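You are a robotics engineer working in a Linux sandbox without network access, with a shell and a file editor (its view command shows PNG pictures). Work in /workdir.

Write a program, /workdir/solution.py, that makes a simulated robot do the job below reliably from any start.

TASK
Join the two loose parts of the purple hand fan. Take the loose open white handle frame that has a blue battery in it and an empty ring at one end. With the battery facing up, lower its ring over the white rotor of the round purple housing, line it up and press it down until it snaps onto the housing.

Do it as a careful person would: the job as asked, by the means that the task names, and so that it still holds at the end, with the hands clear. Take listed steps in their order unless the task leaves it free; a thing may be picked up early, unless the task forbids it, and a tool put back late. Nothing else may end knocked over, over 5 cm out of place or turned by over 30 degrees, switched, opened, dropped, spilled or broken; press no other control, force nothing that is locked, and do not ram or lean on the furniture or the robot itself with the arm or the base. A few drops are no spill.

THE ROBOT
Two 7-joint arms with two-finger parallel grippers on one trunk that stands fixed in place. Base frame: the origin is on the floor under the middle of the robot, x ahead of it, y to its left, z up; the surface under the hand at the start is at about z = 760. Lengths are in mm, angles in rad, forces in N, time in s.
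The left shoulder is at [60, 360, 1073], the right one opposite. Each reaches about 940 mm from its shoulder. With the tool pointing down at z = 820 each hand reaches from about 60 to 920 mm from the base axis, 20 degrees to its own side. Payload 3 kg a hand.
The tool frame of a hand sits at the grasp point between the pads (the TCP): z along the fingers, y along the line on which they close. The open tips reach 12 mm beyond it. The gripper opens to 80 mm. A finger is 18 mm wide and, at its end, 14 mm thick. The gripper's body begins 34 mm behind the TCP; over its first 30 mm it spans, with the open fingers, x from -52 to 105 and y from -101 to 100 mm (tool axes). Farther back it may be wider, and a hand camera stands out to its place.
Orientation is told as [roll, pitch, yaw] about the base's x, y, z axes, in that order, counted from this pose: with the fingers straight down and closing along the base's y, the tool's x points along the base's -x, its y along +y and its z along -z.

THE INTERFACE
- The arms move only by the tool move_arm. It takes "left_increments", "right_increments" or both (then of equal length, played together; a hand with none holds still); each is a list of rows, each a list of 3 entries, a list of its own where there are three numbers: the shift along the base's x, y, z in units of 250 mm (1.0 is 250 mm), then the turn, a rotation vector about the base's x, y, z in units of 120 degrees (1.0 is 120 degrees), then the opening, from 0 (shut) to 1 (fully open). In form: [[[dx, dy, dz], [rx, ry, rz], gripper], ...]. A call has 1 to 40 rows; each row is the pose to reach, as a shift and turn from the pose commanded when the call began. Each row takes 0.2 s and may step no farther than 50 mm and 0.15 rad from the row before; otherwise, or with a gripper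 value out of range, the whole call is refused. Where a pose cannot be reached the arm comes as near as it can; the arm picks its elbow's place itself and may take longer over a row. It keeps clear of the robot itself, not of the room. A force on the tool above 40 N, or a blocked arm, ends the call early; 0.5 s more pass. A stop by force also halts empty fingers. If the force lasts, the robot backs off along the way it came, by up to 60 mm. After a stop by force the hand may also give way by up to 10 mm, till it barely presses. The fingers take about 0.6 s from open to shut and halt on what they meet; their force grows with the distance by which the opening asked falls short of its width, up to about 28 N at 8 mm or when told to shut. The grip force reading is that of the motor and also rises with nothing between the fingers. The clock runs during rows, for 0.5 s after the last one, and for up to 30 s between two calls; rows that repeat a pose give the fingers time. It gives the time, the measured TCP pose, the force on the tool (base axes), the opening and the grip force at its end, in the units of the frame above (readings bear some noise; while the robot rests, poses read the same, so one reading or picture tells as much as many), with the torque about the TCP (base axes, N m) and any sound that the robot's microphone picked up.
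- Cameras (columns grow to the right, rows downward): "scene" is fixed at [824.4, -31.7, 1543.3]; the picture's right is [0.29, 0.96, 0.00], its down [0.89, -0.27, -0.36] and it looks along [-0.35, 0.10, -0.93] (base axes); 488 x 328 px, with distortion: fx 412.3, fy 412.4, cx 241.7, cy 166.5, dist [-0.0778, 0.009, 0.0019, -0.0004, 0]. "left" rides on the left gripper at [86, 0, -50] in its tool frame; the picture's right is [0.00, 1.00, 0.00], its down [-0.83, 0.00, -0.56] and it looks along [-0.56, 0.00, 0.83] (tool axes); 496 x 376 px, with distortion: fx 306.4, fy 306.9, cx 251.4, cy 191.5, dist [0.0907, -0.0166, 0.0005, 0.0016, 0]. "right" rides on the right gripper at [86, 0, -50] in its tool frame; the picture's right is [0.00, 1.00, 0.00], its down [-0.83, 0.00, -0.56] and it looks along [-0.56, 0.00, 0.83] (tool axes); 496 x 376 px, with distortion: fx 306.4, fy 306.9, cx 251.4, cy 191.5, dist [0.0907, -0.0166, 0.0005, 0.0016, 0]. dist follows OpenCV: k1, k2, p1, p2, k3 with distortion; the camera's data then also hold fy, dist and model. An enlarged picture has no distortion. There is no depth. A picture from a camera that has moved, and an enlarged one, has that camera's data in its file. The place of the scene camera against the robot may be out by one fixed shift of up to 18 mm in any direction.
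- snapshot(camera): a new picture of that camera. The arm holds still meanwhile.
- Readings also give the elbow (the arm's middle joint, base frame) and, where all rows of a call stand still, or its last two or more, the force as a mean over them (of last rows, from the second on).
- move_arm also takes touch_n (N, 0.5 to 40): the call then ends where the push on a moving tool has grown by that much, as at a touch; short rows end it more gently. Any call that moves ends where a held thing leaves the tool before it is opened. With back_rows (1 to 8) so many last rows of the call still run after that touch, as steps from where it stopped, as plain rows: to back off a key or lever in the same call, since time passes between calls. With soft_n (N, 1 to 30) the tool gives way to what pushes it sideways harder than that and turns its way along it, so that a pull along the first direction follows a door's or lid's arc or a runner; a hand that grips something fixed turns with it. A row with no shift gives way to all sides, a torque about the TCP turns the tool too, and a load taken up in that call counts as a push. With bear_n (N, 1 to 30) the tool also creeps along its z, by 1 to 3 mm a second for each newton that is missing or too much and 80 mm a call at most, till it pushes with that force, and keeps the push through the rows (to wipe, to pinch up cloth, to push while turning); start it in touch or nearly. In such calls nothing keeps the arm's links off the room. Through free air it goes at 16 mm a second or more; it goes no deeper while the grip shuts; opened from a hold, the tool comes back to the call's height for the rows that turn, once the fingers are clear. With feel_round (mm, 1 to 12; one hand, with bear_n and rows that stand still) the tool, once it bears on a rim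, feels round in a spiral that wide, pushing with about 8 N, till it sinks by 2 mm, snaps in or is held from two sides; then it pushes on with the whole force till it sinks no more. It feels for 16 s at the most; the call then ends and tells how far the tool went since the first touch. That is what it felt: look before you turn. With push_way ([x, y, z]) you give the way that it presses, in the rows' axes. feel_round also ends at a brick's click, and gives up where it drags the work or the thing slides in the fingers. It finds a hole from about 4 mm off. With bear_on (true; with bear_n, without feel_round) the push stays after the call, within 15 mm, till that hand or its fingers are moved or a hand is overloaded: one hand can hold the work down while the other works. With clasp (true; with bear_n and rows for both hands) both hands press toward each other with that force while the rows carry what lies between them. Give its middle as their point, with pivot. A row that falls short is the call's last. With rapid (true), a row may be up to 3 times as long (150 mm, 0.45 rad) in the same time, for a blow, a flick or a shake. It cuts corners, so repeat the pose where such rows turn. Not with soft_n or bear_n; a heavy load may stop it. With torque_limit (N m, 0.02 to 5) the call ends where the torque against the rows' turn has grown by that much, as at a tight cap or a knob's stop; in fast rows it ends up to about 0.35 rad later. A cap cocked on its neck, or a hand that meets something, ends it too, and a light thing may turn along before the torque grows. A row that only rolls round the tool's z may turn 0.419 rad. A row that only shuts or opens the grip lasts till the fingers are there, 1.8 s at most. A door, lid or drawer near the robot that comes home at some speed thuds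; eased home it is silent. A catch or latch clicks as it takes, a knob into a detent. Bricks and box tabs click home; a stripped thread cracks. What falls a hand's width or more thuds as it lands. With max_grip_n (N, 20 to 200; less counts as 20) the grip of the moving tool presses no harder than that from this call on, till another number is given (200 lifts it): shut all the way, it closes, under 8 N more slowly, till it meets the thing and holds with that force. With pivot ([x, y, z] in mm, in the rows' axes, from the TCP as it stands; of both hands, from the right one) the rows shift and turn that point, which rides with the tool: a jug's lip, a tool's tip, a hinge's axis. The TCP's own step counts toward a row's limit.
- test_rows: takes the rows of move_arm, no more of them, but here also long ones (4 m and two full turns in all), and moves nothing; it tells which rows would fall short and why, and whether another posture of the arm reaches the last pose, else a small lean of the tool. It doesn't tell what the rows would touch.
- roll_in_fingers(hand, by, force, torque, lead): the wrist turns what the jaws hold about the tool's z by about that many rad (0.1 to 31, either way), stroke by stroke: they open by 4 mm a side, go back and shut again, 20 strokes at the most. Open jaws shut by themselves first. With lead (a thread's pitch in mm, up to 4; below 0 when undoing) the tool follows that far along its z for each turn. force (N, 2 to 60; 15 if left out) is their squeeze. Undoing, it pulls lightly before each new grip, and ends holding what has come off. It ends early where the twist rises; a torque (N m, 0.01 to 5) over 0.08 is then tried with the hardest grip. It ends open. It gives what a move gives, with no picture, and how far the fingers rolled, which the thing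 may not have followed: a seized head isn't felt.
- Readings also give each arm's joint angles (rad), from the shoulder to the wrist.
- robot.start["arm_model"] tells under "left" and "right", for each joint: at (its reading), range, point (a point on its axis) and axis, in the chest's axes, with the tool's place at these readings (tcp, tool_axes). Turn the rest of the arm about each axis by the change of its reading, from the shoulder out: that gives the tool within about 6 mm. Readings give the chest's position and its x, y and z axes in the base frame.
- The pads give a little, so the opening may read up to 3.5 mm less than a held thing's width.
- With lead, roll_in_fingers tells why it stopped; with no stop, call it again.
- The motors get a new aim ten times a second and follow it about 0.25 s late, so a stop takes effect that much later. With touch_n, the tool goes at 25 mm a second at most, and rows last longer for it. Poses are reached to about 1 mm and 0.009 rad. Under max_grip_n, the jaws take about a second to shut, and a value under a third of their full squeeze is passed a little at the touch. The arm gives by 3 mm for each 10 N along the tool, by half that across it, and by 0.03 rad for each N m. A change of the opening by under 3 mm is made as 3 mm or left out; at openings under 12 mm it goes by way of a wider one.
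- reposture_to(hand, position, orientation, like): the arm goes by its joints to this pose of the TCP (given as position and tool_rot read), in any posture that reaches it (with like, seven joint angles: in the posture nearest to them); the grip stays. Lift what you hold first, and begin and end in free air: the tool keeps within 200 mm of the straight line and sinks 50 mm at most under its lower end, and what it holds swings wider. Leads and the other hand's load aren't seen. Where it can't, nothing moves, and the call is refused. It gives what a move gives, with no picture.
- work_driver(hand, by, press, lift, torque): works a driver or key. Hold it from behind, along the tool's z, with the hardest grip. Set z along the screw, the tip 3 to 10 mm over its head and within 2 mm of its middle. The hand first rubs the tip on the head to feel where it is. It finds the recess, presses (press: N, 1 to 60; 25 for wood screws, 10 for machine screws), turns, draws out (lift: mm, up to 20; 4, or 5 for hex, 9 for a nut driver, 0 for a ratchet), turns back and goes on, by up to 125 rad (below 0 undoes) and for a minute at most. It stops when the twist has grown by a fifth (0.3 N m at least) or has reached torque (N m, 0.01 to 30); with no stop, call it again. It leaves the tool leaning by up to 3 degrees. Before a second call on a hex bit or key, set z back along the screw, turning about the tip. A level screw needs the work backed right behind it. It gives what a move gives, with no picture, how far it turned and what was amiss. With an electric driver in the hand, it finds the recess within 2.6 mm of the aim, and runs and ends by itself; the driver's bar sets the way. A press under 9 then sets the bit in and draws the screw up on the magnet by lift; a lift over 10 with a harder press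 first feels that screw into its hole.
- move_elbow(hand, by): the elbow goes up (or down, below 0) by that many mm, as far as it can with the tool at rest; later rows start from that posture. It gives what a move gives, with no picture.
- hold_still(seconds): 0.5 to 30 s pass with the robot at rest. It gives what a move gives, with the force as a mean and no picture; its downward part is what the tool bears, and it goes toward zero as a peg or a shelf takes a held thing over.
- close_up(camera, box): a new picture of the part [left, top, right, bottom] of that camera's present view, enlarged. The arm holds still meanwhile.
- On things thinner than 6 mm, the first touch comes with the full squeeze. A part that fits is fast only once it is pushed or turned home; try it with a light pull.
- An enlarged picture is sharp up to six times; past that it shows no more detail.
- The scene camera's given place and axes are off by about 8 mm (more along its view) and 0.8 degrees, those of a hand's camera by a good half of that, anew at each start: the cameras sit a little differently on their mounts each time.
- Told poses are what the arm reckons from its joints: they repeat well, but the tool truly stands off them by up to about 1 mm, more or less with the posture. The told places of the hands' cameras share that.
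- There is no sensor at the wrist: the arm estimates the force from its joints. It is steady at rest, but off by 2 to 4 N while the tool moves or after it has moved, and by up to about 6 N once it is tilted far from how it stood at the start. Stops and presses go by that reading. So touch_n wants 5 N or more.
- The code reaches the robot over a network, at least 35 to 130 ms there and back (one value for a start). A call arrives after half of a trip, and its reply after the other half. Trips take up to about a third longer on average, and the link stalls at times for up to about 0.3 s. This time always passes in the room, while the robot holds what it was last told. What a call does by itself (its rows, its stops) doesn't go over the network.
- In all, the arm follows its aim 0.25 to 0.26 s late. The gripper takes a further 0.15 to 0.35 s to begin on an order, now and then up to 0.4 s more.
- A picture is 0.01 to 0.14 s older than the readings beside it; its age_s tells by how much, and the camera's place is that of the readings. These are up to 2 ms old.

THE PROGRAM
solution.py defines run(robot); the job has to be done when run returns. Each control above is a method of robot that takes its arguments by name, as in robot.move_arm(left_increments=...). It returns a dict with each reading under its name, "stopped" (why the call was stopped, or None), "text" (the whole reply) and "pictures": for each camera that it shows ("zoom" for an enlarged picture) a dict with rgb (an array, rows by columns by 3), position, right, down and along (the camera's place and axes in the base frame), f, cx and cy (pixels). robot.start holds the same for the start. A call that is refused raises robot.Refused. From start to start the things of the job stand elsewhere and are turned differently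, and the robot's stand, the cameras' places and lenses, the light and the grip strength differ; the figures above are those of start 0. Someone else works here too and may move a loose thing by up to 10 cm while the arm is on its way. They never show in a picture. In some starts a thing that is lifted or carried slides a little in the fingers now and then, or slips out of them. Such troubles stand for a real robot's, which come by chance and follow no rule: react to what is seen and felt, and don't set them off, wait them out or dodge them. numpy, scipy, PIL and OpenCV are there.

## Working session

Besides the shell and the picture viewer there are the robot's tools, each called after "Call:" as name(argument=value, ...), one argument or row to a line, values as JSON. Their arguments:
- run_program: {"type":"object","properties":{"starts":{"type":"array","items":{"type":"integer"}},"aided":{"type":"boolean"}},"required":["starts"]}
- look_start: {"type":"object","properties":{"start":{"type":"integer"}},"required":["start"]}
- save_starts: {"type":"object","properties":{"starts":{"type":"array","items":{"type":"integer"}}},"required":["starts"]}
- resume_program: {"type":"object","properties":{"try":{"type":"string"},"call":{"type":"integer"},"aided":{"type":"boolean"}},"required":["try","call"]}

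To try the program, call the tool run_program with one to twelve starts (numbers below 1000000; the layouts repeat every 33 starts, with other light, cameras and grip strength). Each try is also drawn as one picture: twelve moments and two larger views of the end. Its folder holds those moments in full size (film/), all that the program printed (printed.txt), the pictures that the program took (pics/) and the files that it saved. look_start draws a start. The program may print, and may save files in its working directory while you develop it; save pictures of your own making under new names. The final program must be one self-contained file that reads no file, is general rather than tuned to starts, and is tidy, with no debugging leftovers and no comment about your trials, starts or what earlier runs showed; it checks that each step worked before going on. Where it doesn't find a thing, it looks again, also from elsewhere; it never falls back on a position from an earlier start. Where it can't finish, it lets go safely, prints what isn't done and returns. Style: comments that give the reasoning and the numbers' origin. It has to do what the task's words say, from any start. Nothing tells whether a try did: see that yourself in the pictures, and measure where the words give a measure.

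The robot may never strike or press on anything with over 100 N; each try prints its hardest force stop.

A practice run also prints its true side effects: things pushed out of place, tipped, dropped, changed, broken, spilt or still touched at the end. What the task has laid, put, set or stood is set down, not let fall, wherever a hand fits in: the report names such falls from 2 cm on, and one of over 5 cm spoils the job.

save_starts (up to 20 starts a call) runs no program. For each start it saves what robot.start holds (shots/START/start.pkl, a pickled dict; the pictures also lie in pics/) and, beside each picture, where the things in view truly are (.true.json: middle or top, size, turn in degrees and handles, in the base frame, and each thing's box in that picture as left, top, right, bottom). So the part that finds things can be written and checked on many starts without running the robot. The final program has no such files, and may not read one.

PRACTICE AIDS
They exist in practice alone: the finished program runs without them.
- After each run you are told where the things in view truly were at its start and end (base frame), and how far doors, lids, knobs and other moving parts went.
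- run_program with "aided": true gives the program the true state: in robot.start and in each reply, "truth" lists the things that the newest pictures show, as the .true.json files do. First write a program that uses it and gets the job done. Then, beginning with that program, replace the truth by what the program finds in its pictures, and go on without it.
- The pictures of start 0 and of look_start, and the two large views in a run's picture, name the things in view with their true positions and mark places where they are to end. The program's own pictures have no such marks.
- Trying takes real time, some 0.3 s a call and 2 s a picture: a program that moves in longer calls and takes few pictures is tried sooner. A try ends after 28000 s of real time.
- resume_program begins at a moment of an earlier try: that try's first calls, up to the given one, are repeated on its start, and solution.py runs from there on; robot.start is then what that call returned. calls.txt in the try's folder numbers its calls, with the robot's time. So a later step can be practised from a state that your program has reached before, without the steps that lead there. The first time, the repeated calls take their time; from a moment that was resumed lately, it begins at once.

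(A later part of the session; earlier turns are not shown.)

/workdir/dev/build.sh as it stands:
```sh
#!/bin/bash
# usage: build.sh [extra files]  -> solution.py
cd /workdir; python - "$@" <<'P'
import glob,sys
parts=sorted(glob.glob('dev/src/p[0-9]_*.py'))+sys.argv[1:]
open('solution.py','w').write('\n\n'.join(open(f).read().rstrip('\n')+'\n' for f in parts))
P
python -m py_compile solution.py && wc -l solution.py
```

Call:
resume_program(
  try="079_start255",
  call=98,
  aided=true,
)

```text
start 255: the program ran to its end; ended at 303 s after 69 calls; force stops 0; side effects: none; picture: runs/096_start255/film.png
truly, at the start (base frame, mm): motor housing middle [805.0, -283.0, 773.0], turned -124.0 degrees; small screw middle [541.0, -480.0, 761.0], turned -159.0 degrees; driver lever middle [484.0, -550.0, 802.0], turned to -0.0 degrees (shut 0.0, open 7.0); small screw middle [539.0, -494.0, 761.0], turned 36.0 degrees; small screw middle [553.0, -498.0, 761.0], turned 115.0 degrees; small screw middle [562.0, -498.0, 761.0], turned 150.0 degrees; small screw middle [550.0, -507.0, 761.0], turned -162.0 degrees; small screw middle [559.0, -507.0, 761.0], turned 126.0 degrees; electric screwdriver middle [475.0, -546.0, 778.0], turned -116.0 degrees; square hanging loop middle [664.0, -262.0, 761.0], turned 159.0 degrees; screw tray middle [705.0, -443.0, 773.0], turned -129.0 degrees; driver bit middle [574.0, -595.0, 778.0], turned to 0.0 degrees (shut 0.0, open 360.0); motor plug middle [745.0, -271.0, 763.0], turned -136.0 degrees; screw tray middle [780.0, -396.0, 773.0], turned -131.0 degrees; motor lead middle [767.0, -266.0, 775.0]; fan rotor middle [805.0, -283.0, 793.0], turned to 0.0 degrees (shut 0.0, open 360.0)
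truly, at the end (base frame, mm): motor housing middle [812.0, -284.0, 776.0], turned -123.0 degrees; driver lever middle [484.0, -550.0, 802.0], turned to -0.0 degrees (shut 0.0, open 7.0); driver bit middle [574.0, -595.0, 778.0], turned to 0.0 degrees (shut 0.0, open 360.0); small screw middle [567.0, -507.0, 761.0], turned -166.0 degrees; small screw middle [597.0, -507.0, 761.0], turned -124.0 degrees; small screw middle [559.0, -507.0, 761.0], turned 126.0 degrees; small screw middle [581.0, -504.0, 761.0], turned 81.0 degrees; electric screwdriver middle [475.0, -546.0, 778.0], turned -116.0 degrees; small screw middle [574.0, -499.0, 761.0], turned -6.0 degrees; small screw middle [561.0, -501.0, 761.0], turned -26.0 degrees; small screw middle [550.0, -507.0, 761.0], turned -162.0 degrees; small screw middle [562.0, -498.0, 761.0], turned 150.0 degrees; small screw middle [579.0, -493.0, 761.0], turned -67.0 degrees; small screw middle [573.0, -494.0, 761.0], turned 142.0 degrees; small screw middle [562.0, -494.0, 761.0], turned -23.0 degrees; small screw middle [553.0, -498.0, 761.0], turned 115.0 degrees
truly, parts that move: driver lever turns from 0 (shut) to 7 (open) degrees: -0 at the start, -0 to -0 on the way, -0 at the end; driver bit turns from 0 (shut) to 360 (open) degrees: 0 at the start, 0 to 0 on the way, 0 at the end; fan rotor turns from 0 (shut) to 360 (open) degrees: 0 at the start, -0.3 to 1.6 on the way, 0.2 at the end; fan button slides from 0 (shut) to 1 (open) mm: -0 at the start, -0 to -0 on the way, -0 at the end; fan rotor turns from 0 (shut) to 360 (open) degrees: 1.4 at the start, 1.4 to 1.4 on the way, 1.4 at the end; fan rotor turns from 0 (shut) to 360 (open) degrees: -0 at the start, -0 to -0 on the way, -0 at the end; fan rotor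 turns from 0 (shut) to 360 (open) degrees: 0.4 at the start, 0.4 to 0.4 on the way, 0.4 at the end; fan rotor turns from 0 (shut) to 360 (open) degrees: 0 at the start, 0 to 0 on the way, 0 at the end
h[809, -285, 773]/-127/0 p[818, -245, 768]/-175/43 f[766, -258, 782]/-122/8
[-7.07  3.23  0.65 -0.   -0.   -0.  ] 760.0193764712097
right (np.float64(0.0), np.float64(0.0))
  seen [ 809.7 -284.6  760. ] 238.2 h[809, -285, 773]/-127/0 f[766, -258, 782]/-122/8 p[818, -245, 768]/-175/43
  seen [ 810.2 -285.4  760. ] 236.9 h[810, -285, 773]/-126/0 f[767, -258, 781]/-123/8 p[819, -245, 768]/-172/37
No snap was heard at this press.
  seen [ 810.8 -285.7  760. ] 236.1 h[811, -285, 773]/-126/0 f[768, -257, 781]/-124/8 p[820, -245, 767]/-171/35
No snap was heard at this press.
  seen [ 812.  -284.5  760. ] 236.8 h[811, -284, 773]/-125/0 f[769, -256, 781]/-123/8 p[820, -245, 762]/-180/0
No snap was heard at this press.
Trouble: the ring did not snap in.
  seen [ 811.5 -284.1  760. ] 236.5 h[813, -285, 773]/-124/0 f[769, -256, 783]/-123/9 p[820, -245, 762]/-180/0
  seen [ 810.8 -283.6  760. ] 236.4 h[812, -284, 776]/-123/7 f[768, -255, 781]/-123/7 p[818, -244, 762]/176/3
The frame is snapped onto the housing.
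```

```bash
cd /workdir && grep -B4 -A2 ALONG runs/096_start255/log.txt | cut -c1-280; cat dev/x_exp.py; cat dev/exp.json
```

```text
     move r 5 [ 743.2  -239.15  832.34] [146.84  14.  ] err [-0.6  -0.15 -0.44] F [2.5, -0.4, -1.4] gap 62.0 q3 0.442 q7 -1.847    motor[811.0, -284.0, 773.0]/-125.0/0 handl[769.0, -256.0, 781.0]/-123.0/8
     move r 12 [ 743.2  -239.15  777.34] [146.84  14.  ] err [-0.5  -0.25 -0.54] F [-0.1, -0.6, -0.8] gap 62.0 q3 0.38 q7 -1.798    motor[811.0, -284.0, 773.0]/-125.0/0 handl[769.0, -256.0, 781.0]/-123.0/8
     move r 5 [ 743.2  -239.15  777.34] [146.84  14.  ] err [-0.5  -0.25 -0.54] F [0.0, -0.9, -0.8] gap 33.2 q3 0.38 q7 -1.798    motor[811.0, -284.0, 773.0]/-125.0/0 handl[769.0, -256.0, 781.0]/-123.0/8
     move r 5 [ 743.2  -239.15  785.34] [146.84  14.  ] err [-0.9  -0.15 -0.44] F [0.2, -1.1, -1.6] gap 33.2 q3 0.389 q7 -1.805   ('ring-h', array([-1.24, -0.19,  8.1 , -0.  ,  0.  ,  0.03])) motor[813.0, -285.0, 773.0]/-123.0/0 handl[769.0, -256.0, 790.0]/-123.0/8
  ALONG True
     move r 5 [ 743.2  -239.15  777.34] [146.84  14.  ] err [-0.5  -0.05  0.66] F [1.0, -0.7, 2.0] gap 33.2 q3 0.379 q7 -1.794   ('ring-h', array([-1.57, -0.49,  1.45, -0.  ,  0.17,  0.03])) motor[813.0, -285.0, 773.0]/-123.0/0 handl[769.0, -256.0, 783.0]/-123.0/8
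let_go t 280.6 cpu 24
# ---- EXPERIMENTS (dev only): faults put in on purpose, chosen by layout
import json as _json, os as _os
_EXP=_json.load(open('/workdir/dev/exp.json'))
_E={'done':False}
def _which(robot):
    import glob
    me=np.r_[robot.start['left_position'],robot.start['right_position']]
    for k,v in _EXP.items():
        st=_pk.load(open('/workdir/shots/%s/start.pkl'%k,'rb'))
        if np.abs(np.r_[st['left_position'],st['right_position']]-me).max()<0.5: return v
def _once(kind):
    if _E['kind']==kind and not _E['done']:
        _E['done']=True; _log('EXPERIMENT',kind,_E['args']); return True
def _off(P,a): return Pose(P.p+[a[0],a[1],0],turn('z',RAD(a[2]))@P.R)
_pf=Job.pick_frame
def _pick(self,hold):
    if _once('frame_moved'): self.frame=_off(self.frame,_E['args'])
    _pf(self,hold)
Job.pick_frame=_pick
_sh=Job.shift_housing
def _shift(self,shift):
    if _once('housing_moved_shift'):
        a=_E['args']; self.housing=_off(self.housing,a); d=np.array([a[0],a[1],0])
        shift=Shift(shift.arm,shift.grip._replace(p=shift.grip.p+d),[s._replace(p=s.p+d) for s in shift.path])
    _sh(self,shift)
Job.shift_housing=_shift
_lr=Job.lower_ring
def _lower(self):
    arm=self.hold.arm
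    if _once('housing_moved'):
        self.housing=_off(self.housing,_E['args']); self.step(arm,self.ring_to(HOVER_Z),stride=15)
    if _once('beside'):
        a=_E['args']; c=self.carried()
        self.put_frame_down(standing(Pose(self.housing.p-c.R@[a[0],a[1],0],c.R),self.table)); self.astray=True
        raise Trouble('laid beside on purpose')
    if _once('drop'):
        a=_E['args']; self.line_up()
        self.step(arm,self.aim_for(chain(lifted(self.housing,HOVER_Z),Pose(np.array([a[0],a[1],0.]),turn('z',RAD(a[2]))))))
        arm.play([arm.aim]*5,60.); arm.play([arm.aim]*5,0.)
        raise Trouble('dropped on purpose')
    _lr(self)
Job.lower_ring=_lower
_cy=Job.carry
def _carry(self,goal):
    arm=self.hold.arm
    if _once('side'):
        a=_E['args']; self.step(arm,arm.aim.raised(a[1]))
        ax=way(arm.aim.yaw)*a[0]/120
        rows=[[[0,0,0],list(ax*k/10),0] for k in range(1,11)]+[[[0,0,0],list(ax),.9]]*5
        self.robot.move_arm(**{arm.side+'_increments':rows})
        arm.reading=self.robot.move_arm(**{arm.side+'_increments':[[[0,0,.1],[0,0,0],.9]]+[[[0,0,.2],list(-ax*k/10),0] for k in range(1,11)]+[[[0,0,.2],list(-ax),0]]*2})
        arm.adopt_reading(); arm.opening=0.
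        raise Trouble('dropped on purpose')
    _cy(self,goal)
Job.carry=_carry
_sr=Job.seat_ring
def _seat(self):
    arm=self.hold.arm
    if _once('misseat'):
        a=_E['args']; self.ring_is_on=True
        goal=lambda z: self.aim_for(chain(lifted(self.housing,z),Pose(np.array([a[0],a[1],0.]),turn('z',RAD(a[2])))))
        arm.move(goal(SEAT_Z+6),stride=2); arm.move(goal(SEAT_Z+2),stride=1.5,touch_n=10)
        return self.let_go()
    _sr(self)
Job.seat_ring=_seat
_pr=Job.press_ring
def _press(self):
    if _once('nopress'):
        self.see_frame_on_housing(self.hold.arm); self.ring_is_on,self.astray=False,True; raise Trouble('no press on purpose')
    _pr(self)
Job.press_ring=_press
_run2=run
def run(robot):
    v=_which(robot); _E['kind'],_E['args']=v[0],v[1:]; _run2(robot)
{"20": ["housing_moved", 40, 60, 20], "23": ["beside", 82, 60], "27": ["drop", 0, 0, 0], "32": ["beside", 75, -54], "56": ["drop", -40, 0, 0], "7": ["misseat", 2.5, 0, 0], "9": ["misseat", 0, 0, 8], "11": ["nopress"], "53": ["side", 45, 45], "42": ["side", 35, 40], "60": ["side", -50, 48], "43": ["housing_moved", -15, 10, 25]}
```

Call:
resume_program(
  try="078_start252",
  call=116,
  aided=true,
)

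```text
start 252: the program ran to its end; ended at 567 s after 189 calls; force stops 0; side effects: none; picture: runs/097_start252/film.png
truly, at the start (base frame, mm): motor housing middle [817.0, -214.0, 773.0], turned -113.0 degrees; small screw middle [515.0, -414.0, 761.0], turned 16.0 degrees; small screw middle [521.0, -438.0, 761.0], turned 36.0 degrees; small screw middle [529.0, -442.0, 761.0], turned -109.0 degrees; small screw middle [525.0, -444.0, 761.0], turned -123.0 degrees; small screw middle [505.0, -445.0, 761.0], turned -159.0 degrees; small screw middle [530.0, -451.0, 761.0], turned 71.0 degrees; small screw middle [536.0, -452.0, 761.0], turned 28.0 degrees; small screw middle [518.0, -451.0, 761.0], turned -118.0 degrees; small screw middle [523.0, -453.0, 761.0], turned 50.0 degrees; small screw middle [537.0, -458.0, 761.0], turned 142.0 degrees; small screw middle [527.0, -458.0, 761.0], turned -23.0 degrees; small screw middle [544.0, -457.0, 761.0], turned -67.0 degrees; small screw middle [504.0, -459.0, 761.0], turned 36.0 degrees; small screw middle [518.0, -462.0, 761.0], turned 115.0 degrees; small screw middle [527.0, -463.0, 761.0], turned 150.0 degrees
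truly, at the end (base frame, mm): motor housing middle [817.0, -222.0, 776.0], turned -128.0 degrees; driver bit middle [539.0, -559.0, 778.0], turned to 0.0 degrees (shut 0.0, open 360.0); small screw middle [556.0, -489.0, 761.0], turned -149.0 degrees; small screw middle [556.0, -482.0, 761.0], turned 141.0 degrees; small screw middle [562.0, -472.0, 761.0], turned -124.0 degrees; small screw middle [554.0, -468.0, 761.0], turned 91.0 degrees; small screw middle [545.0, -469.0, 761.0], turned 81.0 degrees; small screw middle [538.0, -464.0, 761.0], turned -6.0 degrees; small screw middle [552.0, -456.0, 761.0], turned -94.0 degrees; small screw middle [544.0, -457.0, 761.0], turned -67.0 degrees; electric screwdriver middle [440.0, -510.0, 778.0], turned -116.0 degrees; screw tray middle [670.0, -408.0, 773.0], turned -129.0 degrees; air speed tester middle [492.0, -786.0, 778.0], turned -135.0 degrees; vane wheel middle [560.0, -800.0, 783.0], turned to 0.0 degrees (shut 0.0, open 360.0); small screw middle [706.0, -327.0, 780.0], turned -107.0 degrees; small screw middle [717.0, -329.0, 780.0], turned -59.0 degrees
truly, parts that move: fan rotor turns from 0 (shut) to 360 (open) degrees: -6.3 at the start, -6.3 to -6.3 on the way, -6.3 at the end; fan rotor turns from 0 (shut) to 360 (open) degrees: -0 at the start, -0 to -0 on the way, -0 at the end; fan rotor turns from 0 (shut) to 360 (open) degrees: -6.3 at the start, -9 to -1 on the way, -1 at the end; fan button slides from 0 (shut) to 1 (open) mm: -0 at the start, -0 to -0 on the way, -0 at the end; fan rotor turns from 0 (shut) to 360 (open) degrees: -6.6 at the start, -6.7 to -5.6 on the way, -5.8 at the end; fan rotor turns from 0 (shut) to 360 (open) degrees: -5.6 at the start, -6.7 to -1.1 on the way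, -1.2 at the end; long carton flap turns from 0 (shut) to 180 (open) degrees: 215.6 at the start, 215.6 to 215.6 on the way, 215.6 at the end; driver bit turns from 0 (shut) to 360 (open) degrees: 0 at the start, 0 to 0 on the way, 0 at the end
h[813, -225, 773]/-130/0 f[769, -194, 783]/-125/9 p[818, -183, 762]/-157/0
[-2.53 -2.15 11.15  0.   -0.    0.  ] 760.369421849666
right (np.float64(0.0), np.float64(0.0))
  seen [ 809.8 -223.1  760.4] 235.0 h[813, -225, 773]/-130/0 f[769, -194, 783]/-125/9 p[818, -183, 762]/-157/0
  seen [ 810.7 -222.5  760.4] 235.1 h[814, -225, 773]/-129/0 f[769, -194, 783]/-125/9 p[818, -182, 762]/-158/0
No snap was heard at this press.
  seen [ 811.1 -222.6  760.4] 234.1 h[814, -224, 773]/-129/0 f[770, -193, 782]/-126/9 p[818, -182, 762]/-159/0
No snap was heard at this press.
  seen [ 811.4 -222.   760.4] 233.3 h[815, -223, 773]/-128/0 f[771, -192, 782]/-127/9 p[818, -181, 762]/-163/0
No snap was heard at this press.
Trouble: the ring did not snap in.
  seen [ 811.7 -221.7  760.4] 233.3 h[815, -223, 773]/-128/0 f[771, -192, 783]/-127/9 p[818, -181, 762]/-163/0
  seen [ 811.1 -222.1  760.4] 230.8 h[815, -222, 773]/-128/0 f[772, -190, 782]/-129/9 p[817, -181, 762]/-165/0
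No snap was heard at this press.
  seen [ 811.4 -221.9  760.4] 229.7 h[815, -222, 773]/-128/0 f[773, -189, 782]/-131/9 p[817, -181, 762]/-166/0
No snap was heard at this press.
  seen [ 811.4 -221.8  760.4] 227.7 h[815, -222, 773]/-128/0 f[774, -188, 782]/-133/9 p[817, -181, 762]/-167/0
No snap was heard at this press.
Trouble: the ring did not snap in.
Trouble: the right arm was stopped: stopped in row 5 (right hand): the held thing left the tool; the commanded pose is now the measured one.
  seen [ 814.7 -221.   760.5] 230.5 h[816, -222, 773]/-128/0 f[775, -189, 780]/-129/7 p[817, -181, 762]/-166/0
  seen [ 815.6 -221.   760.5] 229.8 h[817, -222, 776]/-128/7 f[777, -188, 781]/-130/7 p[818, -181, 763]/-165/3
The frame is snapped onto the housing.
```

```bash
cd /workdir; dev/build.sh dev/x_debug.py dev/x_exp.py
```

```text
1884 solution.py
```

Call:
run_program(
  starts=[27,7,9,11,56],
  aided=true,
)

```text
start 27: the program ran to its end; ended at 152 s after 77 calls; force stops 0; side effects: none; picture: runs/098_start27/film.png
truly, at the start (base frame, mm): motor housing middle [716.0, -221.0, 773.0], turned -128.0 degrees; small screw middle [550.0, -379.0, 761.0], turned 16.0 degrees; small screw middle [557.0, -402.0, 761.0], turned 36.0 degrees; small screw middle [565.0, -407.0, 761.0], turned -109.0 degrees; small screw middle [560.0, -408.0, 761.0], turned -123.0 degrees; small screw middle [566.0, -416.0, 761.0], turned 71.0 degrees; small screw middle [571.0, -416.0, 761.0], turned 28.0 degrees; small screw middle [541.0, -409.0, 761.0], turned -159.0 degrees; small screw middle [559.0, -417.0, 761.0], turned 50.0 degrees; small screw middle [553.0, -415.0, 761.0], turned -118.0 degrees; small screw middle [573.0, -423.0, 761.0],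 turned 142.0 degrees; small screw middle [587.0, -421.0, 761.0], turned -94.0 degrees; small screw middle [579.0, -422.0, 761.0], turned -67.0 degrees; small screw middle [562.0, -423.0, 761.0], turned -23.0 degrees; small screw middle [563.0, -427.0, 761.0], turned 150.0 degrees; small screw middle [574.0, -428.0, 761.0], turned -6.0 degrees
truly, at the end (base frame, mm): motor housing middle [716.0, -220.0, 776.0], turned -128.0 degrees; driver bit middle [574.0, -524.0, 778.0], turned to 0.0 degrees (shut 0.0, open 360.0); driver lever middle [484.0, -479.0, 802.0], turned to -0.0 degrees (shut 0.0, open 7.0); electric screwdriver middle [475.0, -475.0, 778.0], turned -116.0 degrees; small screw middle [591.0, -453.0, 761.0], turned -149.0 degrees; small screw middle [591.0, -447.0, 761.0], turned 141.0 degrees; small screw middle [567.0, -436.0, 761.0], turned -166.0 degrees; small screw middle [597.0, -437.0, 761.0], turned -124.0 degrees; small screw middle [559.0, -437.0, 761.0], turned 126.0 degrees; small screw middle [550.0, -436.0, 761.0], turned -162.0 degrees; small screw middle [581.0, -433.0, 761.0], turned 81.0 degrees; small screw middle [590.0, -432.0, 761.0], turned 91.0 degrees; small screw middle [561.0, -430.0, 761.0], turned -26.0 degrees; small screw middle [574.0, -428.0, 761.0], turned -6.0 degrees; small screw middle [563.0, -427.0, 761.0], turned 150.0 degrees; small screw middle [553.0, -427.0, 761.0], turned 115.0 degrees
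truly, parts that move: fan rotor turns from 0 (shut) to 360 (open) degrees: 0 at the start, 0 to 0.1 on the way, -0 at the end; fan rotor turns from 0 (shut) to 360 (open) degrees: 0 at the start, 0 to 0 on the way, 0 at the end; fan button slides from 0 (shut) to 1 (open) mm: -0 at the start, -0 to -0 on the way, -0 at the end; fan rotor turns from 0 (shut) to 360 (open) degrees: -0 at the start, -0 to -0 on the way, -0 at the end; driver lever turns from 0 (shut) to 7 (open) degrees: -0 at the start, -0 to -0 on the way, -0 at the end; driver bit turns from 0 (shut) to 360 (open) degrees: 0 at the start, 0 to 0 on the way, 0 at the end; long carton flap turns from 0 (shut) to 180 (open) degrees: 215.6 at the start, 215.6 to 215.6 on the way, 215.6 at the end
Trouble: the frame has tipped too far in the fingers.
The frame is snapped onto the housing.

start 7: the program ran to its end; ended at 359 s after 163 calls; force stops 0; side effects: none; picture: runs/098_start7/film.png
truly, at the start (base frame, mm): motor housing middle [572.0, -194.0, 773.0], turned -41.0 degrees; fan rotor middle [572.0, -194.0, 793.0], turned to -0.0 degrees (shut 0.0, open 360.0); motor lead middle [551.0, -230.0, 775.0]; motor plug middle [554.0, -253.0, 763.0], turned -53.0 degrees; square hanging loop middle [629.0, -226.0, 761.0], turned 159.0 degrees; cooling plate lead middle [540.0, -189.0, 766.0]; screw tray middle [670.0, -408.0, 773.0], turned -129.0 degrees; small screw middle [515.0, -414.0, 761.0], turned 16.0 degrees; cooling plate middle [527.0, -186.0, 762.0], turned -107.0 degrees; small screw middle [521.0, -438.0, 761.0], turned 36.0 degrees; small screw middle [529.0, -442.0, 761.0], turned -109.0 degrees; small screw middle [525.0, -444.0, 761.0], turned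 -123.0 degrees; small screw middle [536.0, -452.0, 761.0], turned 28.0 degrees; small screw middle [530.0, -451.0, 761.0], turned 71.0 degrees; small screw middle [552.0, -456.0, 761.0], turned -94.0 degrees; small screw middle [544.0, -457.0, 761.0], turned -67.0 degrees
truly, at the end (base frame, mm): motor housing middle [572.0, -198.0, 776.0], turned -38.0 degrees; driver bit middle [539.0, -559.0, 778.0], turned to 0.0 degrees (shut 0.0, open 360.0); driver lever middle [448.0, -514.0, 802.0], turned to -0.0 degrees (shut 0.0, open 7.0); small screw middle [556.0, -489.0, 761.0], turned -149.0 degrees; small screw middle [556.0, -482.0, 761.0], turned 141.0 degrees; small screw middle [562.0, -472.0, 761.0], turned -124.0 degrees; small screw middle [554.0, -468.0, 761.0], turned 91.0 degrees; small screw middle [545.0, -469.0, 761.0], turned 81.0 degrees; small screw middle [532.0, -471.0, 761.0], turned -166.0 degrees; small screw middle [538.0, -464.0, 761.0], turned -6.0 degrees; small screw middle [552.0, -456.0, 761.0], turned -94.0 degrees; small screw middle [544.0, -457.0, 761.0], turned -67.0 degrees; small screw middle [537.0, -458.0, 761.0], turned 142.0 degrees; small screw middle [536.0, -452.0, 761.0], turned 28.0 degrees; electric screwdriver middle [440.0, -510.0, 778.0], turned -116.0 degrees; screw tray middle [670.0, -408.0, 773.0], turned -129.0 degrees
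truly, parts that move: fan rotor turns from 0 (shut) to 360 (open) degrees: -0 at the start, -4.7 to -0 on the way, -4.6 at the end; fan button slides from 0 (shut) to 1 (open) mm: -0 at the start, -0 to -0 on the way, -0 at the end; driver lever turns from 0 (shut) to 7 (open) degrees: -0 at the start, -0 to -0 on the way, -0 at the end; direction slide slides from 0 (shut) to 6 (open) mm: 0 at the start, 0 to 0 on the way, 0 at the end; long carton flap turns from 0 (shut) to 180 (open) degrees: 215.6 at the start, 215.6 to 215.6 on the way, 215.6 at the end; driver bit turns from 0 (shut) to 360 (open) degrees: 0 at the start, 0 to 0 on the way, 0 at the end; fan rotor turns from 0 (shut) to 360 (open) degrees: -0 at the start, -0 to -0 on the way, -0 at the end; fan rotor turns from 0 (shut) to 360 (open) degrees: -0 at the start, -0 to -0 on the way, -0 at the end
No snap was heard at this press.
No snap was heard at this press.
No snap was heard at this press.
Trouble: the ring did not snap in.
The frame is snapped onto the housing.

start 9: the program ran to its end; ended at 264 s after 164 calls; force stops 0; side effects: none; picture: runs/098_start9/film.png
truly, at the start (base frame, mm): motor housing middle [752.0, -226.0, 773.0], turned -175.0 degrees; small screw middle [479.0, -450.0, 761.0], turned 16.0 degrees; screw tray middle [634.0, -443.0, 773.0], turned -129.0 degrees; battery cell middle [733.0, 3.0, 772.0], turned -135.0 degrees; small screw middle [486.0, -473.0, 761.0], turned 36.0 degrees; small screw middle [494.0, -477.0, 761.0], turned -109.0 degrees; small screw middle [490.0, -479.0, 761.0], turned -123.0 degrees; small screw middle [495.0, -487.0, 761.0], turned 71.0 degrees; small screw middle [517.0, -492.0, 761.0], turned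 -94.0 degrees; small screw middle [509.0, -493.0, 761.0], turned -67.0 degrees; small screw middle [488.0, -488.0, 761.0], turned 50.0 degrees; small screw middle [502.0, -494.0, 761.0], turned 142.0 degrees; small screw middle [482.0, -486.0, 761.0], turned -118.0 degrees; small screw middle [470.0, -480.0, 761.0], turned -159.0 degrees; small screw middle [491.0, -494.0, 761.0], turned -23.0 degrees; small screw middle [503.0, -499.0, 761.0], turned -6.0 degrees
truly, at the end (base frame, mm): motor housing middle [755.0, -224.0, 776.0], turned -173.0 degrees; driver bit middle [504.0, -595.0, 778.0], turned to 0.0 degrees (shut 0.0, open 360.0); small screw middle [521.0, -524.0, 761.0], turned -149.0 degrees; small screw middle [521.0, -517.0, 761.0], turned 141.0 degrees; small screw middle [526.0, -507.0, 761.0], turned -124.0 degrees; small screw middle [519.0, -503.0, 761.0], turned 91.0 degrees; screw tray middle [634.0, -443.0, 773.0], turned -129.0 degrees; electric screwdriver middle [405.0, -546.0, 778.0], turned -116.0 degrees; screw tray middle [709.0, -396.0, 773.0], turned -131.0 degrees; rear shell middle [698.0, 587.0, 663.0], turned 135.0 degrees; air speed tester middle [457.0, -821.0, 778.0], turned -135.0 degrees; rear shell middle [676.0, 635.0, 663.0], turned -45.0 degrees; square hanging loop middle [593.0, -262.0, 761.0], turned 159.0 degrees; rear shell middle [772.0, 516.0, 663.0], turned 135.0 degrees; rear shell middle [748.0, 563.0, 663.0], turned -45.0 degrees; fan rotor middle [755.0, -222.0, 796.0], turned to -6.6 degrees (shut 0.0, open 360.0)
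truly, parts that move: fan rotor turns from 0 (shut) to 360 (open) degrees: 0 at the start, -3.5 to 0 on the way, -3.5 at the end; fan rotor turns from 0 (shut) to 360 (open) degrees: -0 at the start, -0 to -0 on the way, -0 at the end; fan button slides from 0 (shut) to 1 (open) mm: -0 at the start, -0 to -0 on the way, -0 at the end; fan rotor turns from 0 (shut) to 360 (open) degrees: -0.1 at the start, -2.4 to -0.1 on the way, -2.4 at the end; fan rotor turns from 0 (shut) to 360 (open) degrees: -0 at the start, -0 to -0 on the way, -0 at the end; fan rotor turns from 0 (shut) to 360 (open) degrees: -2.1 at the start, -2.1 to -2.1 on the way, -2.1 at the end; fan rotor turns from 0 (shut) to 360 (open) degrees: -3.5 at the start, -5.5 to -3.5 on the way, -5.2 at the end; fan rotor turns from 0 (shut) to 360 (open) degrees: -5.4 at the start, -6.6 to -5.4 on the way, -6.6 at the end
No snap was heard at this press.
No snap was heard at this press.
No snap was heard at this press.
Trouble: the ring did not snap in.
Trouble: the right arm was stopped: stopped in row 8 (right hand): the held thing left the tool; the commanded pose is now the measured one.
The frame is snapped onto the housing.

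start 11: the program ran to its end; ended at 163 s after 83 calls; force stops 0; side effects: none; picture: runs/098_start11/film.png
truly, at the start (base frame, mm): motor housing middle [646.0, -333.0, 773.0], turned 130.0 degrees; driver lever middle [484.0, -550.0, 802.0], turned to -0.0 degrees (shut 0.0, open 7.0); fan rotor middle [646.0, -333.0, 793.0], turned to 0.0 degrees (shut 0.0, open 360.0); electric screwdriver middle [475.0, -546.0, 778.0], turned -116.0 degrees; battery cell middle [803.0, 3.0, 772.0], turned -135.0 degrees; driver bit middle [574.0, -595.0, 778.0], turned to 0.0 degrees (shut 0.0, open 360.0); handle frame middle [828.0, -22.0, 771.0], turned -135.0 degrees; screw tray middle [705.0, -443.0, 773.0], turned -129.0 degrees; motor lead middle [672.0, -299.0, 778.0]; fan button middle [826.0, -44.0, 768.0], slid to -0.0 (shut 0.0, open 1.0); cooling plate middle [689.0, -348.0, 762.0], turned 64.0 degrees; motor plug middle [677.0, -284.0, 764.0], turned 102.0 degrees; square hanging loop middle [664.0, -262.0, 761.0], turned 159.0 degrees; screw tray middle [780.0, -396.0, 773.0], turned -131.0 degrees; rear shell middle [334.0, -650.0, 793.0], turned -131.0 degrees; round hanging loop middle [871.0, -147.0, 769.0], turned -115.0 degrees
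truly, at the end (base frame, mm): motor housing middle [647.0, -333.0, 776.0], turned 130.0 degrees; driver lever middle [484.0, -550.0, 802.0], turned to -0.0 degrees (shut 0.0, open 7.0); driver bit middle [574.0, -595.0, 778.0], turned to 0.0 degrees (shut 0.0, open 360.0); small screw middle [567.0, -507.0, 761.0], turned -166.0 degrees; small screw middle [559.0, -507.0, 761.0], turned 126.0 degrees; small screw middle [581.0, -504.0, 761.0], turned 81.0 degrees; electric screwdriver middle [475.0, -546.0, 778.0], turned -116.0 degrees; small screw middle [550.0, -507.0, 761.0], turned -162.0 degrees; small screw middle [563.0, -498.0, 761.0], turned 150.0 degrees; small screw middle [573.0, -494.0, 761.0], turned 142.0 degrees; small screw middle [562.0, -494.0, 761.0], turned -23.0 degrees; small screw middle [553.0, -497.0, 761.0], turned 115.0 degrees; small screw middle [571.0, -487.0, 761.0], turned 28.0 degrees; small screw middle [559.0, -488.0, 761.0], turned 50.0 degrees; small screw middle [566.0, -487.0, 761.0], turned 71.0 degrees; small screw middle [540.0, -494.0, 761.0], turned 36.0 degrees
truly, parts that move: driver lever turns from 0 (shut) to 7 (open) degrees: -0 at the start, -0 to -0 on the way, -0 at the end; fan rotor turns from 0 (shut) to 360 (open) degrees: 0 at the start, -0.3 to 0 on the way, -0.3 at the end; driver bit turns from 0 (shut) to 360 (open) degrees: 0 at the start, 0 to 0 on the way, 0 at the end; fan button slides from 0 (shut) to 1 (open) mm: -0 at the start, -0 to -0 on the way, -0 at the end; fan rotor turns from 0 (shut) to 360 (open) degrees: 0 at the start, 0 to 0 on the way, 0 at the end; fan rotor turns from 0 (shut) to 360 (open) degrees: -0 at the start, -0 to -0 on the way, -0 at the end; direction slide slides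 from 0 (shut) to 6 (open) mm: 0 at the start, 0 to 0 on the way, 0 at the end
Trouble: no press on purpose.
The frame is snapped onto the housing.

start 56: the program ran to its end; ended at 159 s after 85 calls; force stops 0; side effects: housing was pushed out of place; picture: runs/098_start56/film.png
truly, at the start (base frame, mm): motor housing middle [705.0, -83.0, 773.0], turned 151.0 degrees; square hanging loop middle [593.0, -262.0, 761.0], turned 159.0 degrees; small screw middle [600.0, -429.0, 780.0], turned -48.0 degrees; small screw middle [593.0, -430.0, 780.0], turned -53.0 degrees; small screw middle [585.0, -431.0, 780.0], turned -77.0 degrees; small screw middle [608.0, -435.0, 780.0], turned -56.0 degrees; small screw middle [600.0, -436.0, 780.0], turned -75.0 degrees; small screw middle [593.0, -437.0, 780.0], turned -103.0 degrees; small screw middle [604.0, -439.0, 780.0], turned -117.0 degrees; small screw middle [586.0, -438.0, 780.0], turned -100.0 degrees; small screw middle [597.0, -440.0, 780.0], turned -72.0 degrees; small screw middle [615.0, -442.0, 780.0], turned -71.0 degrees; small screw middle [608.0, -443.0, 780.0], turned -112.0 degrees; small screw middle [590.0, -441.0, 780.0], turned -84.0 degrees; small screw middle [601.0, -443.0, 780.0], turned -127.0 degrees; handle screw middle [579.0, -439.0, 779.0], turned -135.0 degrees
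truly, at the end (base frame, mm): motor housing middle [705.0, -82.0, 776.0], turned 150.0 degrees; driver bit middle [504.0, -595.0, 778.0], turned to 0.0 degrees (shut 0.0, open 360.0); small screw middle [521.0, -524.0, 761.0], turned -149.0 degrees; small screw middle [526.0, -507.0, 761.0], turned -124.0 degrees; driver lever middle [413.0, -550.0, 802.0], turned to -0.0 degrees (shut 0.0, open 7.0); screw tray middle [634.0, -443.0, 773.0], turned -129.0 degrees; electric screwdriver middle [405.0, -546.0, 778.0], turned -116.0 degrees; screw tray middle [709.0, -396.0, 773.0], turned -131.0 degrees; air speed tester middle [457.0, -821.0, 778.0], turned -135.0 degrees; square hanging loop middle [593.0, -262.0, 761.0], turned 159.0 degrees; rear shell middle [772.0, 516.0, 663.0], turned 135.0 degrees; rear shell middle [748.0, 563.0, 663.0], turned -45.0 degrees; rear shell middle [822.0, 493.0, 663.0], turned -44.0 degrees; long carton flap middle [664.0, 336.0, 648.0], turned to 215.6 degrees (shut 0.0, open 180.0)
truly, parts that move: fan rotor turns from 0 (shut) to 360 (open) degrees: 0 at the start, -27.3 to 13.4 on the way, -27.3 at the end; fan button slides from 0 (shut) to 1 (open) mm: -0 at the start, -0 to -0 on the way, -0 at the end; fan rotor turns from 0 (shut) to 360 (open) degrees: -0 at the start, -0 to -0 on the way, -0 at the end; fan rotor turns from 0 (shut) to 360 (open) degrees: 0 at the start, 0 to 0 on the way, 0 at the end; fan rotor turns from 0 (shut) to 360 (open) degrees: 0 at the start, 0 to 0 on the way, 0 at the end; fan rotor turns from 0 (shut) to 360 (open) degrees: 0 at the start, 0 to 0 on the way, 0 at the end; fan rotor turns from 0 (shut) to 360 (open) degrees: -27.3 at the start, -27.3 to -27.3 on the way, -27.3 at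 the end; long carton flap turns from 0 (shut) to 180 (open) degrees: 215.6 at the start, 215.6 to 215.6 on the way, 215.6 at the end
Trouble: dropped on purpose.
The frame is snapped onto the housing.
```

```bash
cd /workdir && grep -v "fit_" runs/098_start56/log.txt | grep -v "COOLER" | sed -E 's/err \[[^]]*\] //; s/q3 [-0-9.]+ q7 [-0-9.]+//; s/\(.ring-h.*\)\) //' | cut -c1-200 | sed -n 12,100p; grep ALONG runs/098*/log.txt
```

```text
survey t 19.9 cpu 4
survey t 19.9 cpu 4
     move r 19 [ 758.03  -64.38 1070.69] [-90.    34.14] F [-2.7, -1.3, -3.1] gap 80.0     motor[705.0, -83.0, 773.0]/151.0/0 handl[757.0, -22.0, 771.0]/-135.0/0
     move r 3 [ 735.49 -119.99 1070.69] [-90.    34.14] F [-3.5, -2.1, -3.7] gap 80.0     motor[705.0, -83.0, 773.0]/151.0/0 handl[757.0, -22.0, 771.0]/-135.0/0
     move r 3 [ 702.43  -41.84 1070.69] [-90.    34.14] F [-1.9, -2.1, -2.3] gap 80.0     motor[705.0, -83.0, 773.0]/151.0/0 handl[757.0, -22.0, 771.0]/-135.0/0
  PLAN (0.0, 'right', 0, np.True_, None) room 0
pick_frame t 29.4 cpu 10
     move r 20 [732.88 -27.15 951.71] [44.19  0.  ] F [-1.6, -1.7, 0.0] gap 80.0     motor[705.0, -83.0, 773.0]/151.0/0 handl[757.0, -22.0, 771.0]/-135.0/0
     move r 15 [753.72 -17.1  852.42] [136.  12.] F [-0.7, -0.6, -0.7] gap 80.0     motor[705.0, -83.0, 773.0]/151.0/0 handl[757.0, -22.0, 771.0]/-135.0/0
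   learn [793.97 -57.83 760.32   0.     0.   135.21] L [0. 0. 0. 0. 0. 0.] R [ 3.87 -1.09  6.62 -0.06  0.07 -0.  ] table 760.32
     move r 3 [754.23 -18.37 845.82] [135.21   0.  ] F [-1.4, -1.3, -0.8] gap 46.0     motor[705.0, -83.0, 773.0]/151.0/0 handl[757.0, -22.0, 771.0]/-135.0/0
     move r 2 [754.23 -18.37 800.82] [135.21   0.  ] F [0.3, -1.7, 0.0] gap 46.0     motor[705.0, -83.0, 773.0]/151.0/0 handl[757.0, -22.0, 771.0]/-135.0/0
     move r 6 [754.23 -18.37 775.82] [135.21   0.  ] F [0.2, -2.0, 0.4] gap 46.0     motor[705.0, -83.0, 773.0]/151.0/0 handl[757.0, -22.0, 771.0]/-135.0/0
     move r 5 [754.23 -18.37 775.82] [135.21   0.  ] F [0.3, -2.0, 0.5] gap 33.2     motor[705.0, -83.0, 773.0]/151.0/0 handl[757.0, -21.0, 771.0]/-135.0/0
carry t 50.5 cpu 10
     move r 14 [731.69 -33.81 830.81] [61.16 -0.  ] F [-0.3, -0.8, -0.9] gap 33.2    motor[705.0, -83.0, 773.0]/151.0/0 handl[730.0, -37.0, 826.0]/151.0/1
EXPERIMENT drop [-40, 0, 0]
line_up t 54.4 cpu 11
     move r 2 [711.87 -69.29 830.63] [60.75 -1.39] F [0.5, -1.5, -0.5] gap 33.2     motor[705.0, -83.0, 773.0]/151.0/0 handl[710.0, -73.0, 825.0]/151.0/1
     move r 5 [711.87 -69.29 830.63] [60.75 -1.39] F [0.6, -1.4, 0.4] gap 60.0     motor[705.0, -83.0, 773.0]/151.0/0 handl[709.0, -56.0, 810.0]/145.0/31
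     move r 5 [711.87 -69.29 830.63] [60.75 -1.39] F [0.8, -0.9, 0.0] gap 32.8     motor[705.0, -83.0, 773.0]/151.0/0 handl[718.0, -59.0, 810.0]/151.0/30
clear_hands t 59.8 cpu 11
     move r 5 [711.87 -69.29 830.63] [60.75 -1.39] F [0.8, -0.9, 0.0] gap 32.8     motor[705.0, -83.0, 773.0]/151.0/0 handl[718.0, -60.0, 810.0]/151.0/30
  REST (array([ 751.98, -313.13,  760.31,    0.  ,    0.  ,   45.72]), 'right', 0, 56.0)
put_frame_down t 61.4 cpu 12
carry t 61.4 cpu 12
     move r 20 [ 780.74 -262.95  803.31] [45.72  0.  ] F [-2.4, 0.0, -2.1] gap 32.8     motor[705.0, -83.0, 773.0]/151.0/0 handl[790.0, -253.0, 789.0]/137.0/7
     move r 3 [ 791.08 -273.03  791.31] [45.72  0.  ] F [-0.4, -1.7, 0.0] gap 32.8     motor[705.0, -83.0, 773.0]/151.0/0 handl[801.0, -263.0, 780.0]/136.0/3
     move r 7 [ 791.08 -273.03  774.81] [45.72  0.  ] F [-0.8, -0.9, 0.7] gap 32.8  stopped in row 6 (right hand): the force on the tool changed by as much as was asked; the commanded pose now lies on
let_go t 70.0 cpu 12
     move r 5 [ 791.3 -273.1  784. ] [45.78 -0.23] F [0.4, -0.5, -0.7] gap 46.0     motor[705.0, -83.0, 773.0]/151.0/0 handl[801.0, -263.0, 773.0]/136.0/7
     move r 6 [ 791.3 -273.1  819. ] [45.78 -0.23] F [-1.5, -0.4, -0.8] gap 46.0     motor[705.0, -83.0, 773.0]/151.0/0 handl[801.0, -263.0, 773.0]/136.0/7
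     move r 5 [ 791.3  -273.1   870.32] [45.78 -0.23] F [-1.0, -0.8, -1.2] gap 46.0     motor[705.0, -83.0, 773.0]/151.0/0 handl[801.0, -263.0, 773.0]/136.0/7
look_round t 75.5 cpu 12
survey t 75.5 cpu 12
     move r 14 [ 694.51  -41.63 1070.7 ] [105.    34.14] F [0.1, -0.9, 0.6] gap 80.0     motor[705.0, -83.0, 773.0]/151.0/0 handl[801.0, -263.0, 773.0]/136.0/7
     move r 3 [ 675.6   -98.57 1070.7 ] [105.    34.14] F [0.9, -0.4, 0.6] gap 80.0     motor[705.0, -83.0, 773.0]/151.0/0 handl[801.0, -263.0, 773.0]/136.0/7
     move r 3 [ 637.57  -22.72 1070.7 ] [105.    34.14] F [2.4, -1.9, 1.7] gap 80.0     motor[705.0, -83.0, 773.0]/151.0/0 handl[801.0, -263.0, 773.0]/136.0/7
inspect_housing t 81.7 cpu 12
     move r 8 [692.51 -43.63 861.68] [105.    34.14] F [1.3, -1.4, 1.1] gap 80.0     motor[705.0, -83.0, 773.0]/151.0/0 handl[801.0, -263.0, 773.0]/136.0/7
     move r 17 [695.15 -85.27 872.72] [180.  10.] F [0.7, -1.3, -0.7] gap 80.0     motor[705.0, -83.0, 773.0]/151.0/0 handl[801.0, -263.0, 773.0]/136.0/7
   learn [705.   -82.93 760.32   0.     0.    61.07] L [0. 0. 0. 0. 0. 0.] R [ 3.96 -1.08  6.53 -0.07  0.07 -0.  ] table 760.32
survey t 89.0 cpu 13
     move r 9 [ 743.78 -277.33 1070.7 ] [180.    34.14] F [0.2, -2.9, 0.1] gap 80.0     motor[705.0, -83.0, 773.0]/151.0/0 handl[801.0, -263.0, 773.0]/136.0/7
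     move r 3 [ 706.73 -324.53 1070.7 ] [180.    34.14] F [0.2, -2.0, -0.9] gap 80.0     motor[705.0, -83.0, 773.0]/151.0/0 handl[801.0, -263.0, 773.0]/136.0/7
     move r 3 [ 696.58 -240.28 1070.7 ] [180.    34.14] F [0.1, -1.2, -0.9] gap 80.0     motor[705.0, -83.0, 773.0]/151.0/0 handl[801.0, -263.0, 773.0]/136.0/7
survey t 96.1 cpu 13
survey t 96.1 cpu 13
  PLAN (0.0, 'right', 0, np.True_, None) room 0
pick_frame t 96.1 cpu 21
     move r 20 [ 798.43 -260.01  880.34] [52.7  9.6] F [-1.2, -1.9, 0.5] gap 80.0     motor[705.0, -83.0, 773.0]/151.0/0 handl[801.0, -263.0, 773.0]/136.0/7
     move r 3 [ 803.79 -261.05  852.43] [46. 12.] F [0.2, -1.3, -0.7] gap 80.0     motor[705.0, -83.0, 773.0]/151.0/0 handl[801.0, -263.0, 773.0]/136.0/7
   learn [ 765.36 -300.19  760.32    0.      0.     45.74] L [0. 0. 0. 0. 0. 0.] R [ 3.96 -1.09  6.54 -0.07  0.07 -0.  ] table 760.32
     move r 3 [ 804.45 -260.09  845.82] [45.74  0.  ] F [-1.9, -1.8, -1.2] gap 46.0     motor[705.0, -83.0, 773.0]/151.0/0 handl[801.0, -263.0, 773.0]/136.0/7
     move r 2 [ 804.45 -260.09  800.82] [45.74  0.  ] F [-2.0, -0.4, -1.7] gap 46.0     motor[705.0, -83.0, 773.0]/151.0/0 handl[801.0, -263.0, 773.0]/136.0/7
     move r 6 [ 804.45 -260.09  775.82] [45.74  0.  ] F [-1.1, -1.6, -0.8] gap 46.0     motor[705.0, -83.0, 773.0]/151.0/0 handl[801.0, -263.0, 773.0]/136.0/7
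     move r 5 [ 804.45 -260.09  775.82] [45.74  0.  ] F [-1.1, -1.8, -0.7] gap 32.8     motor[705.0, -83.0, 773.0]/151.0/0 handl[801.0, -263.0, 774.0]/136.0/7
carry t 115.5 cpu 22
     move r 20 [748.45 -57.86 827.82] [61.07  0.  ] F [-0.4, -1.5, -0.4] gap 32.8     motor[705.0, -83.0, 773.0]/151.0/0 handl[746.0, -62.0, 825.0]/151.0/7
     move r 4 [731.99 -33.9  830.82] [61.07  0.  ] F [0.4, -0.2, -1.2] gap 32.8    motor[705.0, -83.0, 773.0]/151.0/0 handl[730.0, -38.0, 828.0]/151.0/7
lower_ring t 121.9 cpu 22
line_up t 121.9 cpu 22
     move r 2 [730.97 -33.68 827.16] [61.05  3.71] F [0.0, -0.3, -1.2] gap 32.8    motor[705.0, -83.0, 773.0]/151.0/0 handl[729.0, -37.0, 825.0]/151.0/6
     move r 3 [730.98 -33.98 821.52] [61.02  3.55] F [0.2, -0.7, -1.5] gap 32.8    motor[705.0, -83.0, 773.0]/151.0/0 handl[729.0, -38.0, 819.0]/151.0/6
     move r 6 [731.19 -33.98 800.58] [61.    3.38] F [-0.2, -1.5, -1.4] gap 32.8    motor[705.0, -83.0, 773.0]/151.0/0 handl[729.0, -38.0, 798.0]/151.0/6
     move r 2 [731.1  -33.98 795.74] [60.97  3.21] F [0.0, -0.1, -1.5] gap 32.8    motor[705.0, -83.0, 773.0]/151.0/0 handl[729.0, -38.0, 793.0]/151.0/6
     move r 2 [731.32 -33.39 792.61] [61.48  3.68] F [0.5, -0.6, -1.4] gap 32.8    motor[705.0, -83.0, 773.0]/151.0/0 handl[729.0, -37.0, 790.0]/152.0/6
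seat_ring t 129.4 cpu 23
     move r 6 [731.24 -33.6  785.57] [61.12  3.62] F [0.0, -2.3, 2.8] gap 33.2    motor[704.0, -83.0, 773.0]/149.0/1 handl[729.0, -38.0, 786.0]/152.0/5
     move r 4 [730.85 -33.42 782.09] [61.28  2.82] F [0.4, -3.0, 3.3] gap 33.2    motor[704.0, -83.0, 773.0]/150.0/1 handl[729.0, -37.0, 783.0]/152.0/5
     move r 16 [730.85 -33.42 782.09] [61.28  2.82] F [1.1, -2.3, 2.9] gap 33.2    motor[705.0, -82.0, 773.0]/152.0/1 handl[729.0, -37.0, 783.0]/152.0/5
let_go t 137.2 cpu 24
     move r 5 [730.85 -33.42 782.09] [61.28  2.82] F [-0.5, -1.6, -0.8] gap 46.0     motor[704.0, -83.0, 773.0]/150.0/0 handl[729.0, -37.0, 780.0]/152.0/7
     move r 6 [730.85 -33.42 817.09] [61.28  2.82] F [-0.2, -0.8, -1.0] gap 46.0     motor[704.0, -83.0, 773.0]/150.0/0 handl[729.0, -37.0, 780.0]/152.0/7
press_ring t 141.6 cpu 24
see_frame_on_housing t 141.6 cpu 24
     move r 6 [727.02 -44.39 880.41] [61.07 20.  ] F [-0.1, -0.9, 0.6] gap 80.0     motor[704.0, -83.0, 773.0]/150.0/0 handl[729.0, -37.0, 780.0]/152.0/7
     move r 5 [705.08 -82.93 827.92] [61.7  0. ] F [-0.1, -1.1, -1.4] gap 46.0     motor[704.0, -83.0, 773.0]/150.0/0 handl[729.0, -37.0, 780.0]/152.0/7
     move r 3 [705.08 -82.93 811.92] [61.7  0. ] F [-0.2, -0.5, -0.3] gap 46.0     motor[704.0, -83.0, 773.0]/150.0/0 handl[729.0, -37.0, 780.0]/152.0/7
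     move r 20 [705.08 -82.93 782.35] [61.7  0. ] F [-2.0, -1.2, 2.0] gap 46.0  stopped in row 15 (right hand): the force on the tool changed by as much as was asked; the commanded pose now lies on th
     move r 5 [705.08 -82.93 832.92] [61.7  0. ] F [-0.4, -0.2, -0.2] gap 46.0     motor[705.0, -82.0, 776.0]/150.0/7 handl[732.0, -37.0, 781.0]/150.0/7
see_frame_on_housing t 152.4 cpu 25
     move r 5 [726.06 -43.95 880.41] [61.7 20. ] F [-0.8, -1.1, 0.3] gap 80.0     motor[705.0, -82.0, 776.0]/150.0/7 handl[732.0, -37.0, 781.0]/150.0/7
clear_hands t 154.1 cpu 25
     move r 18 [ 576.9  -547.8  1030.32] [-20.   0.] F [-0.3, -1.1, -0.5] gap 80.0     motor[705.0, -82.0, 776.0]/150.0/7
end t 159.1 cpu 25
runs/098_start11/log.txt:  ALONG True
runs/098_start7/log.txt:  ALONG False
runs/098_start9/log.txt:  ALONG False
```

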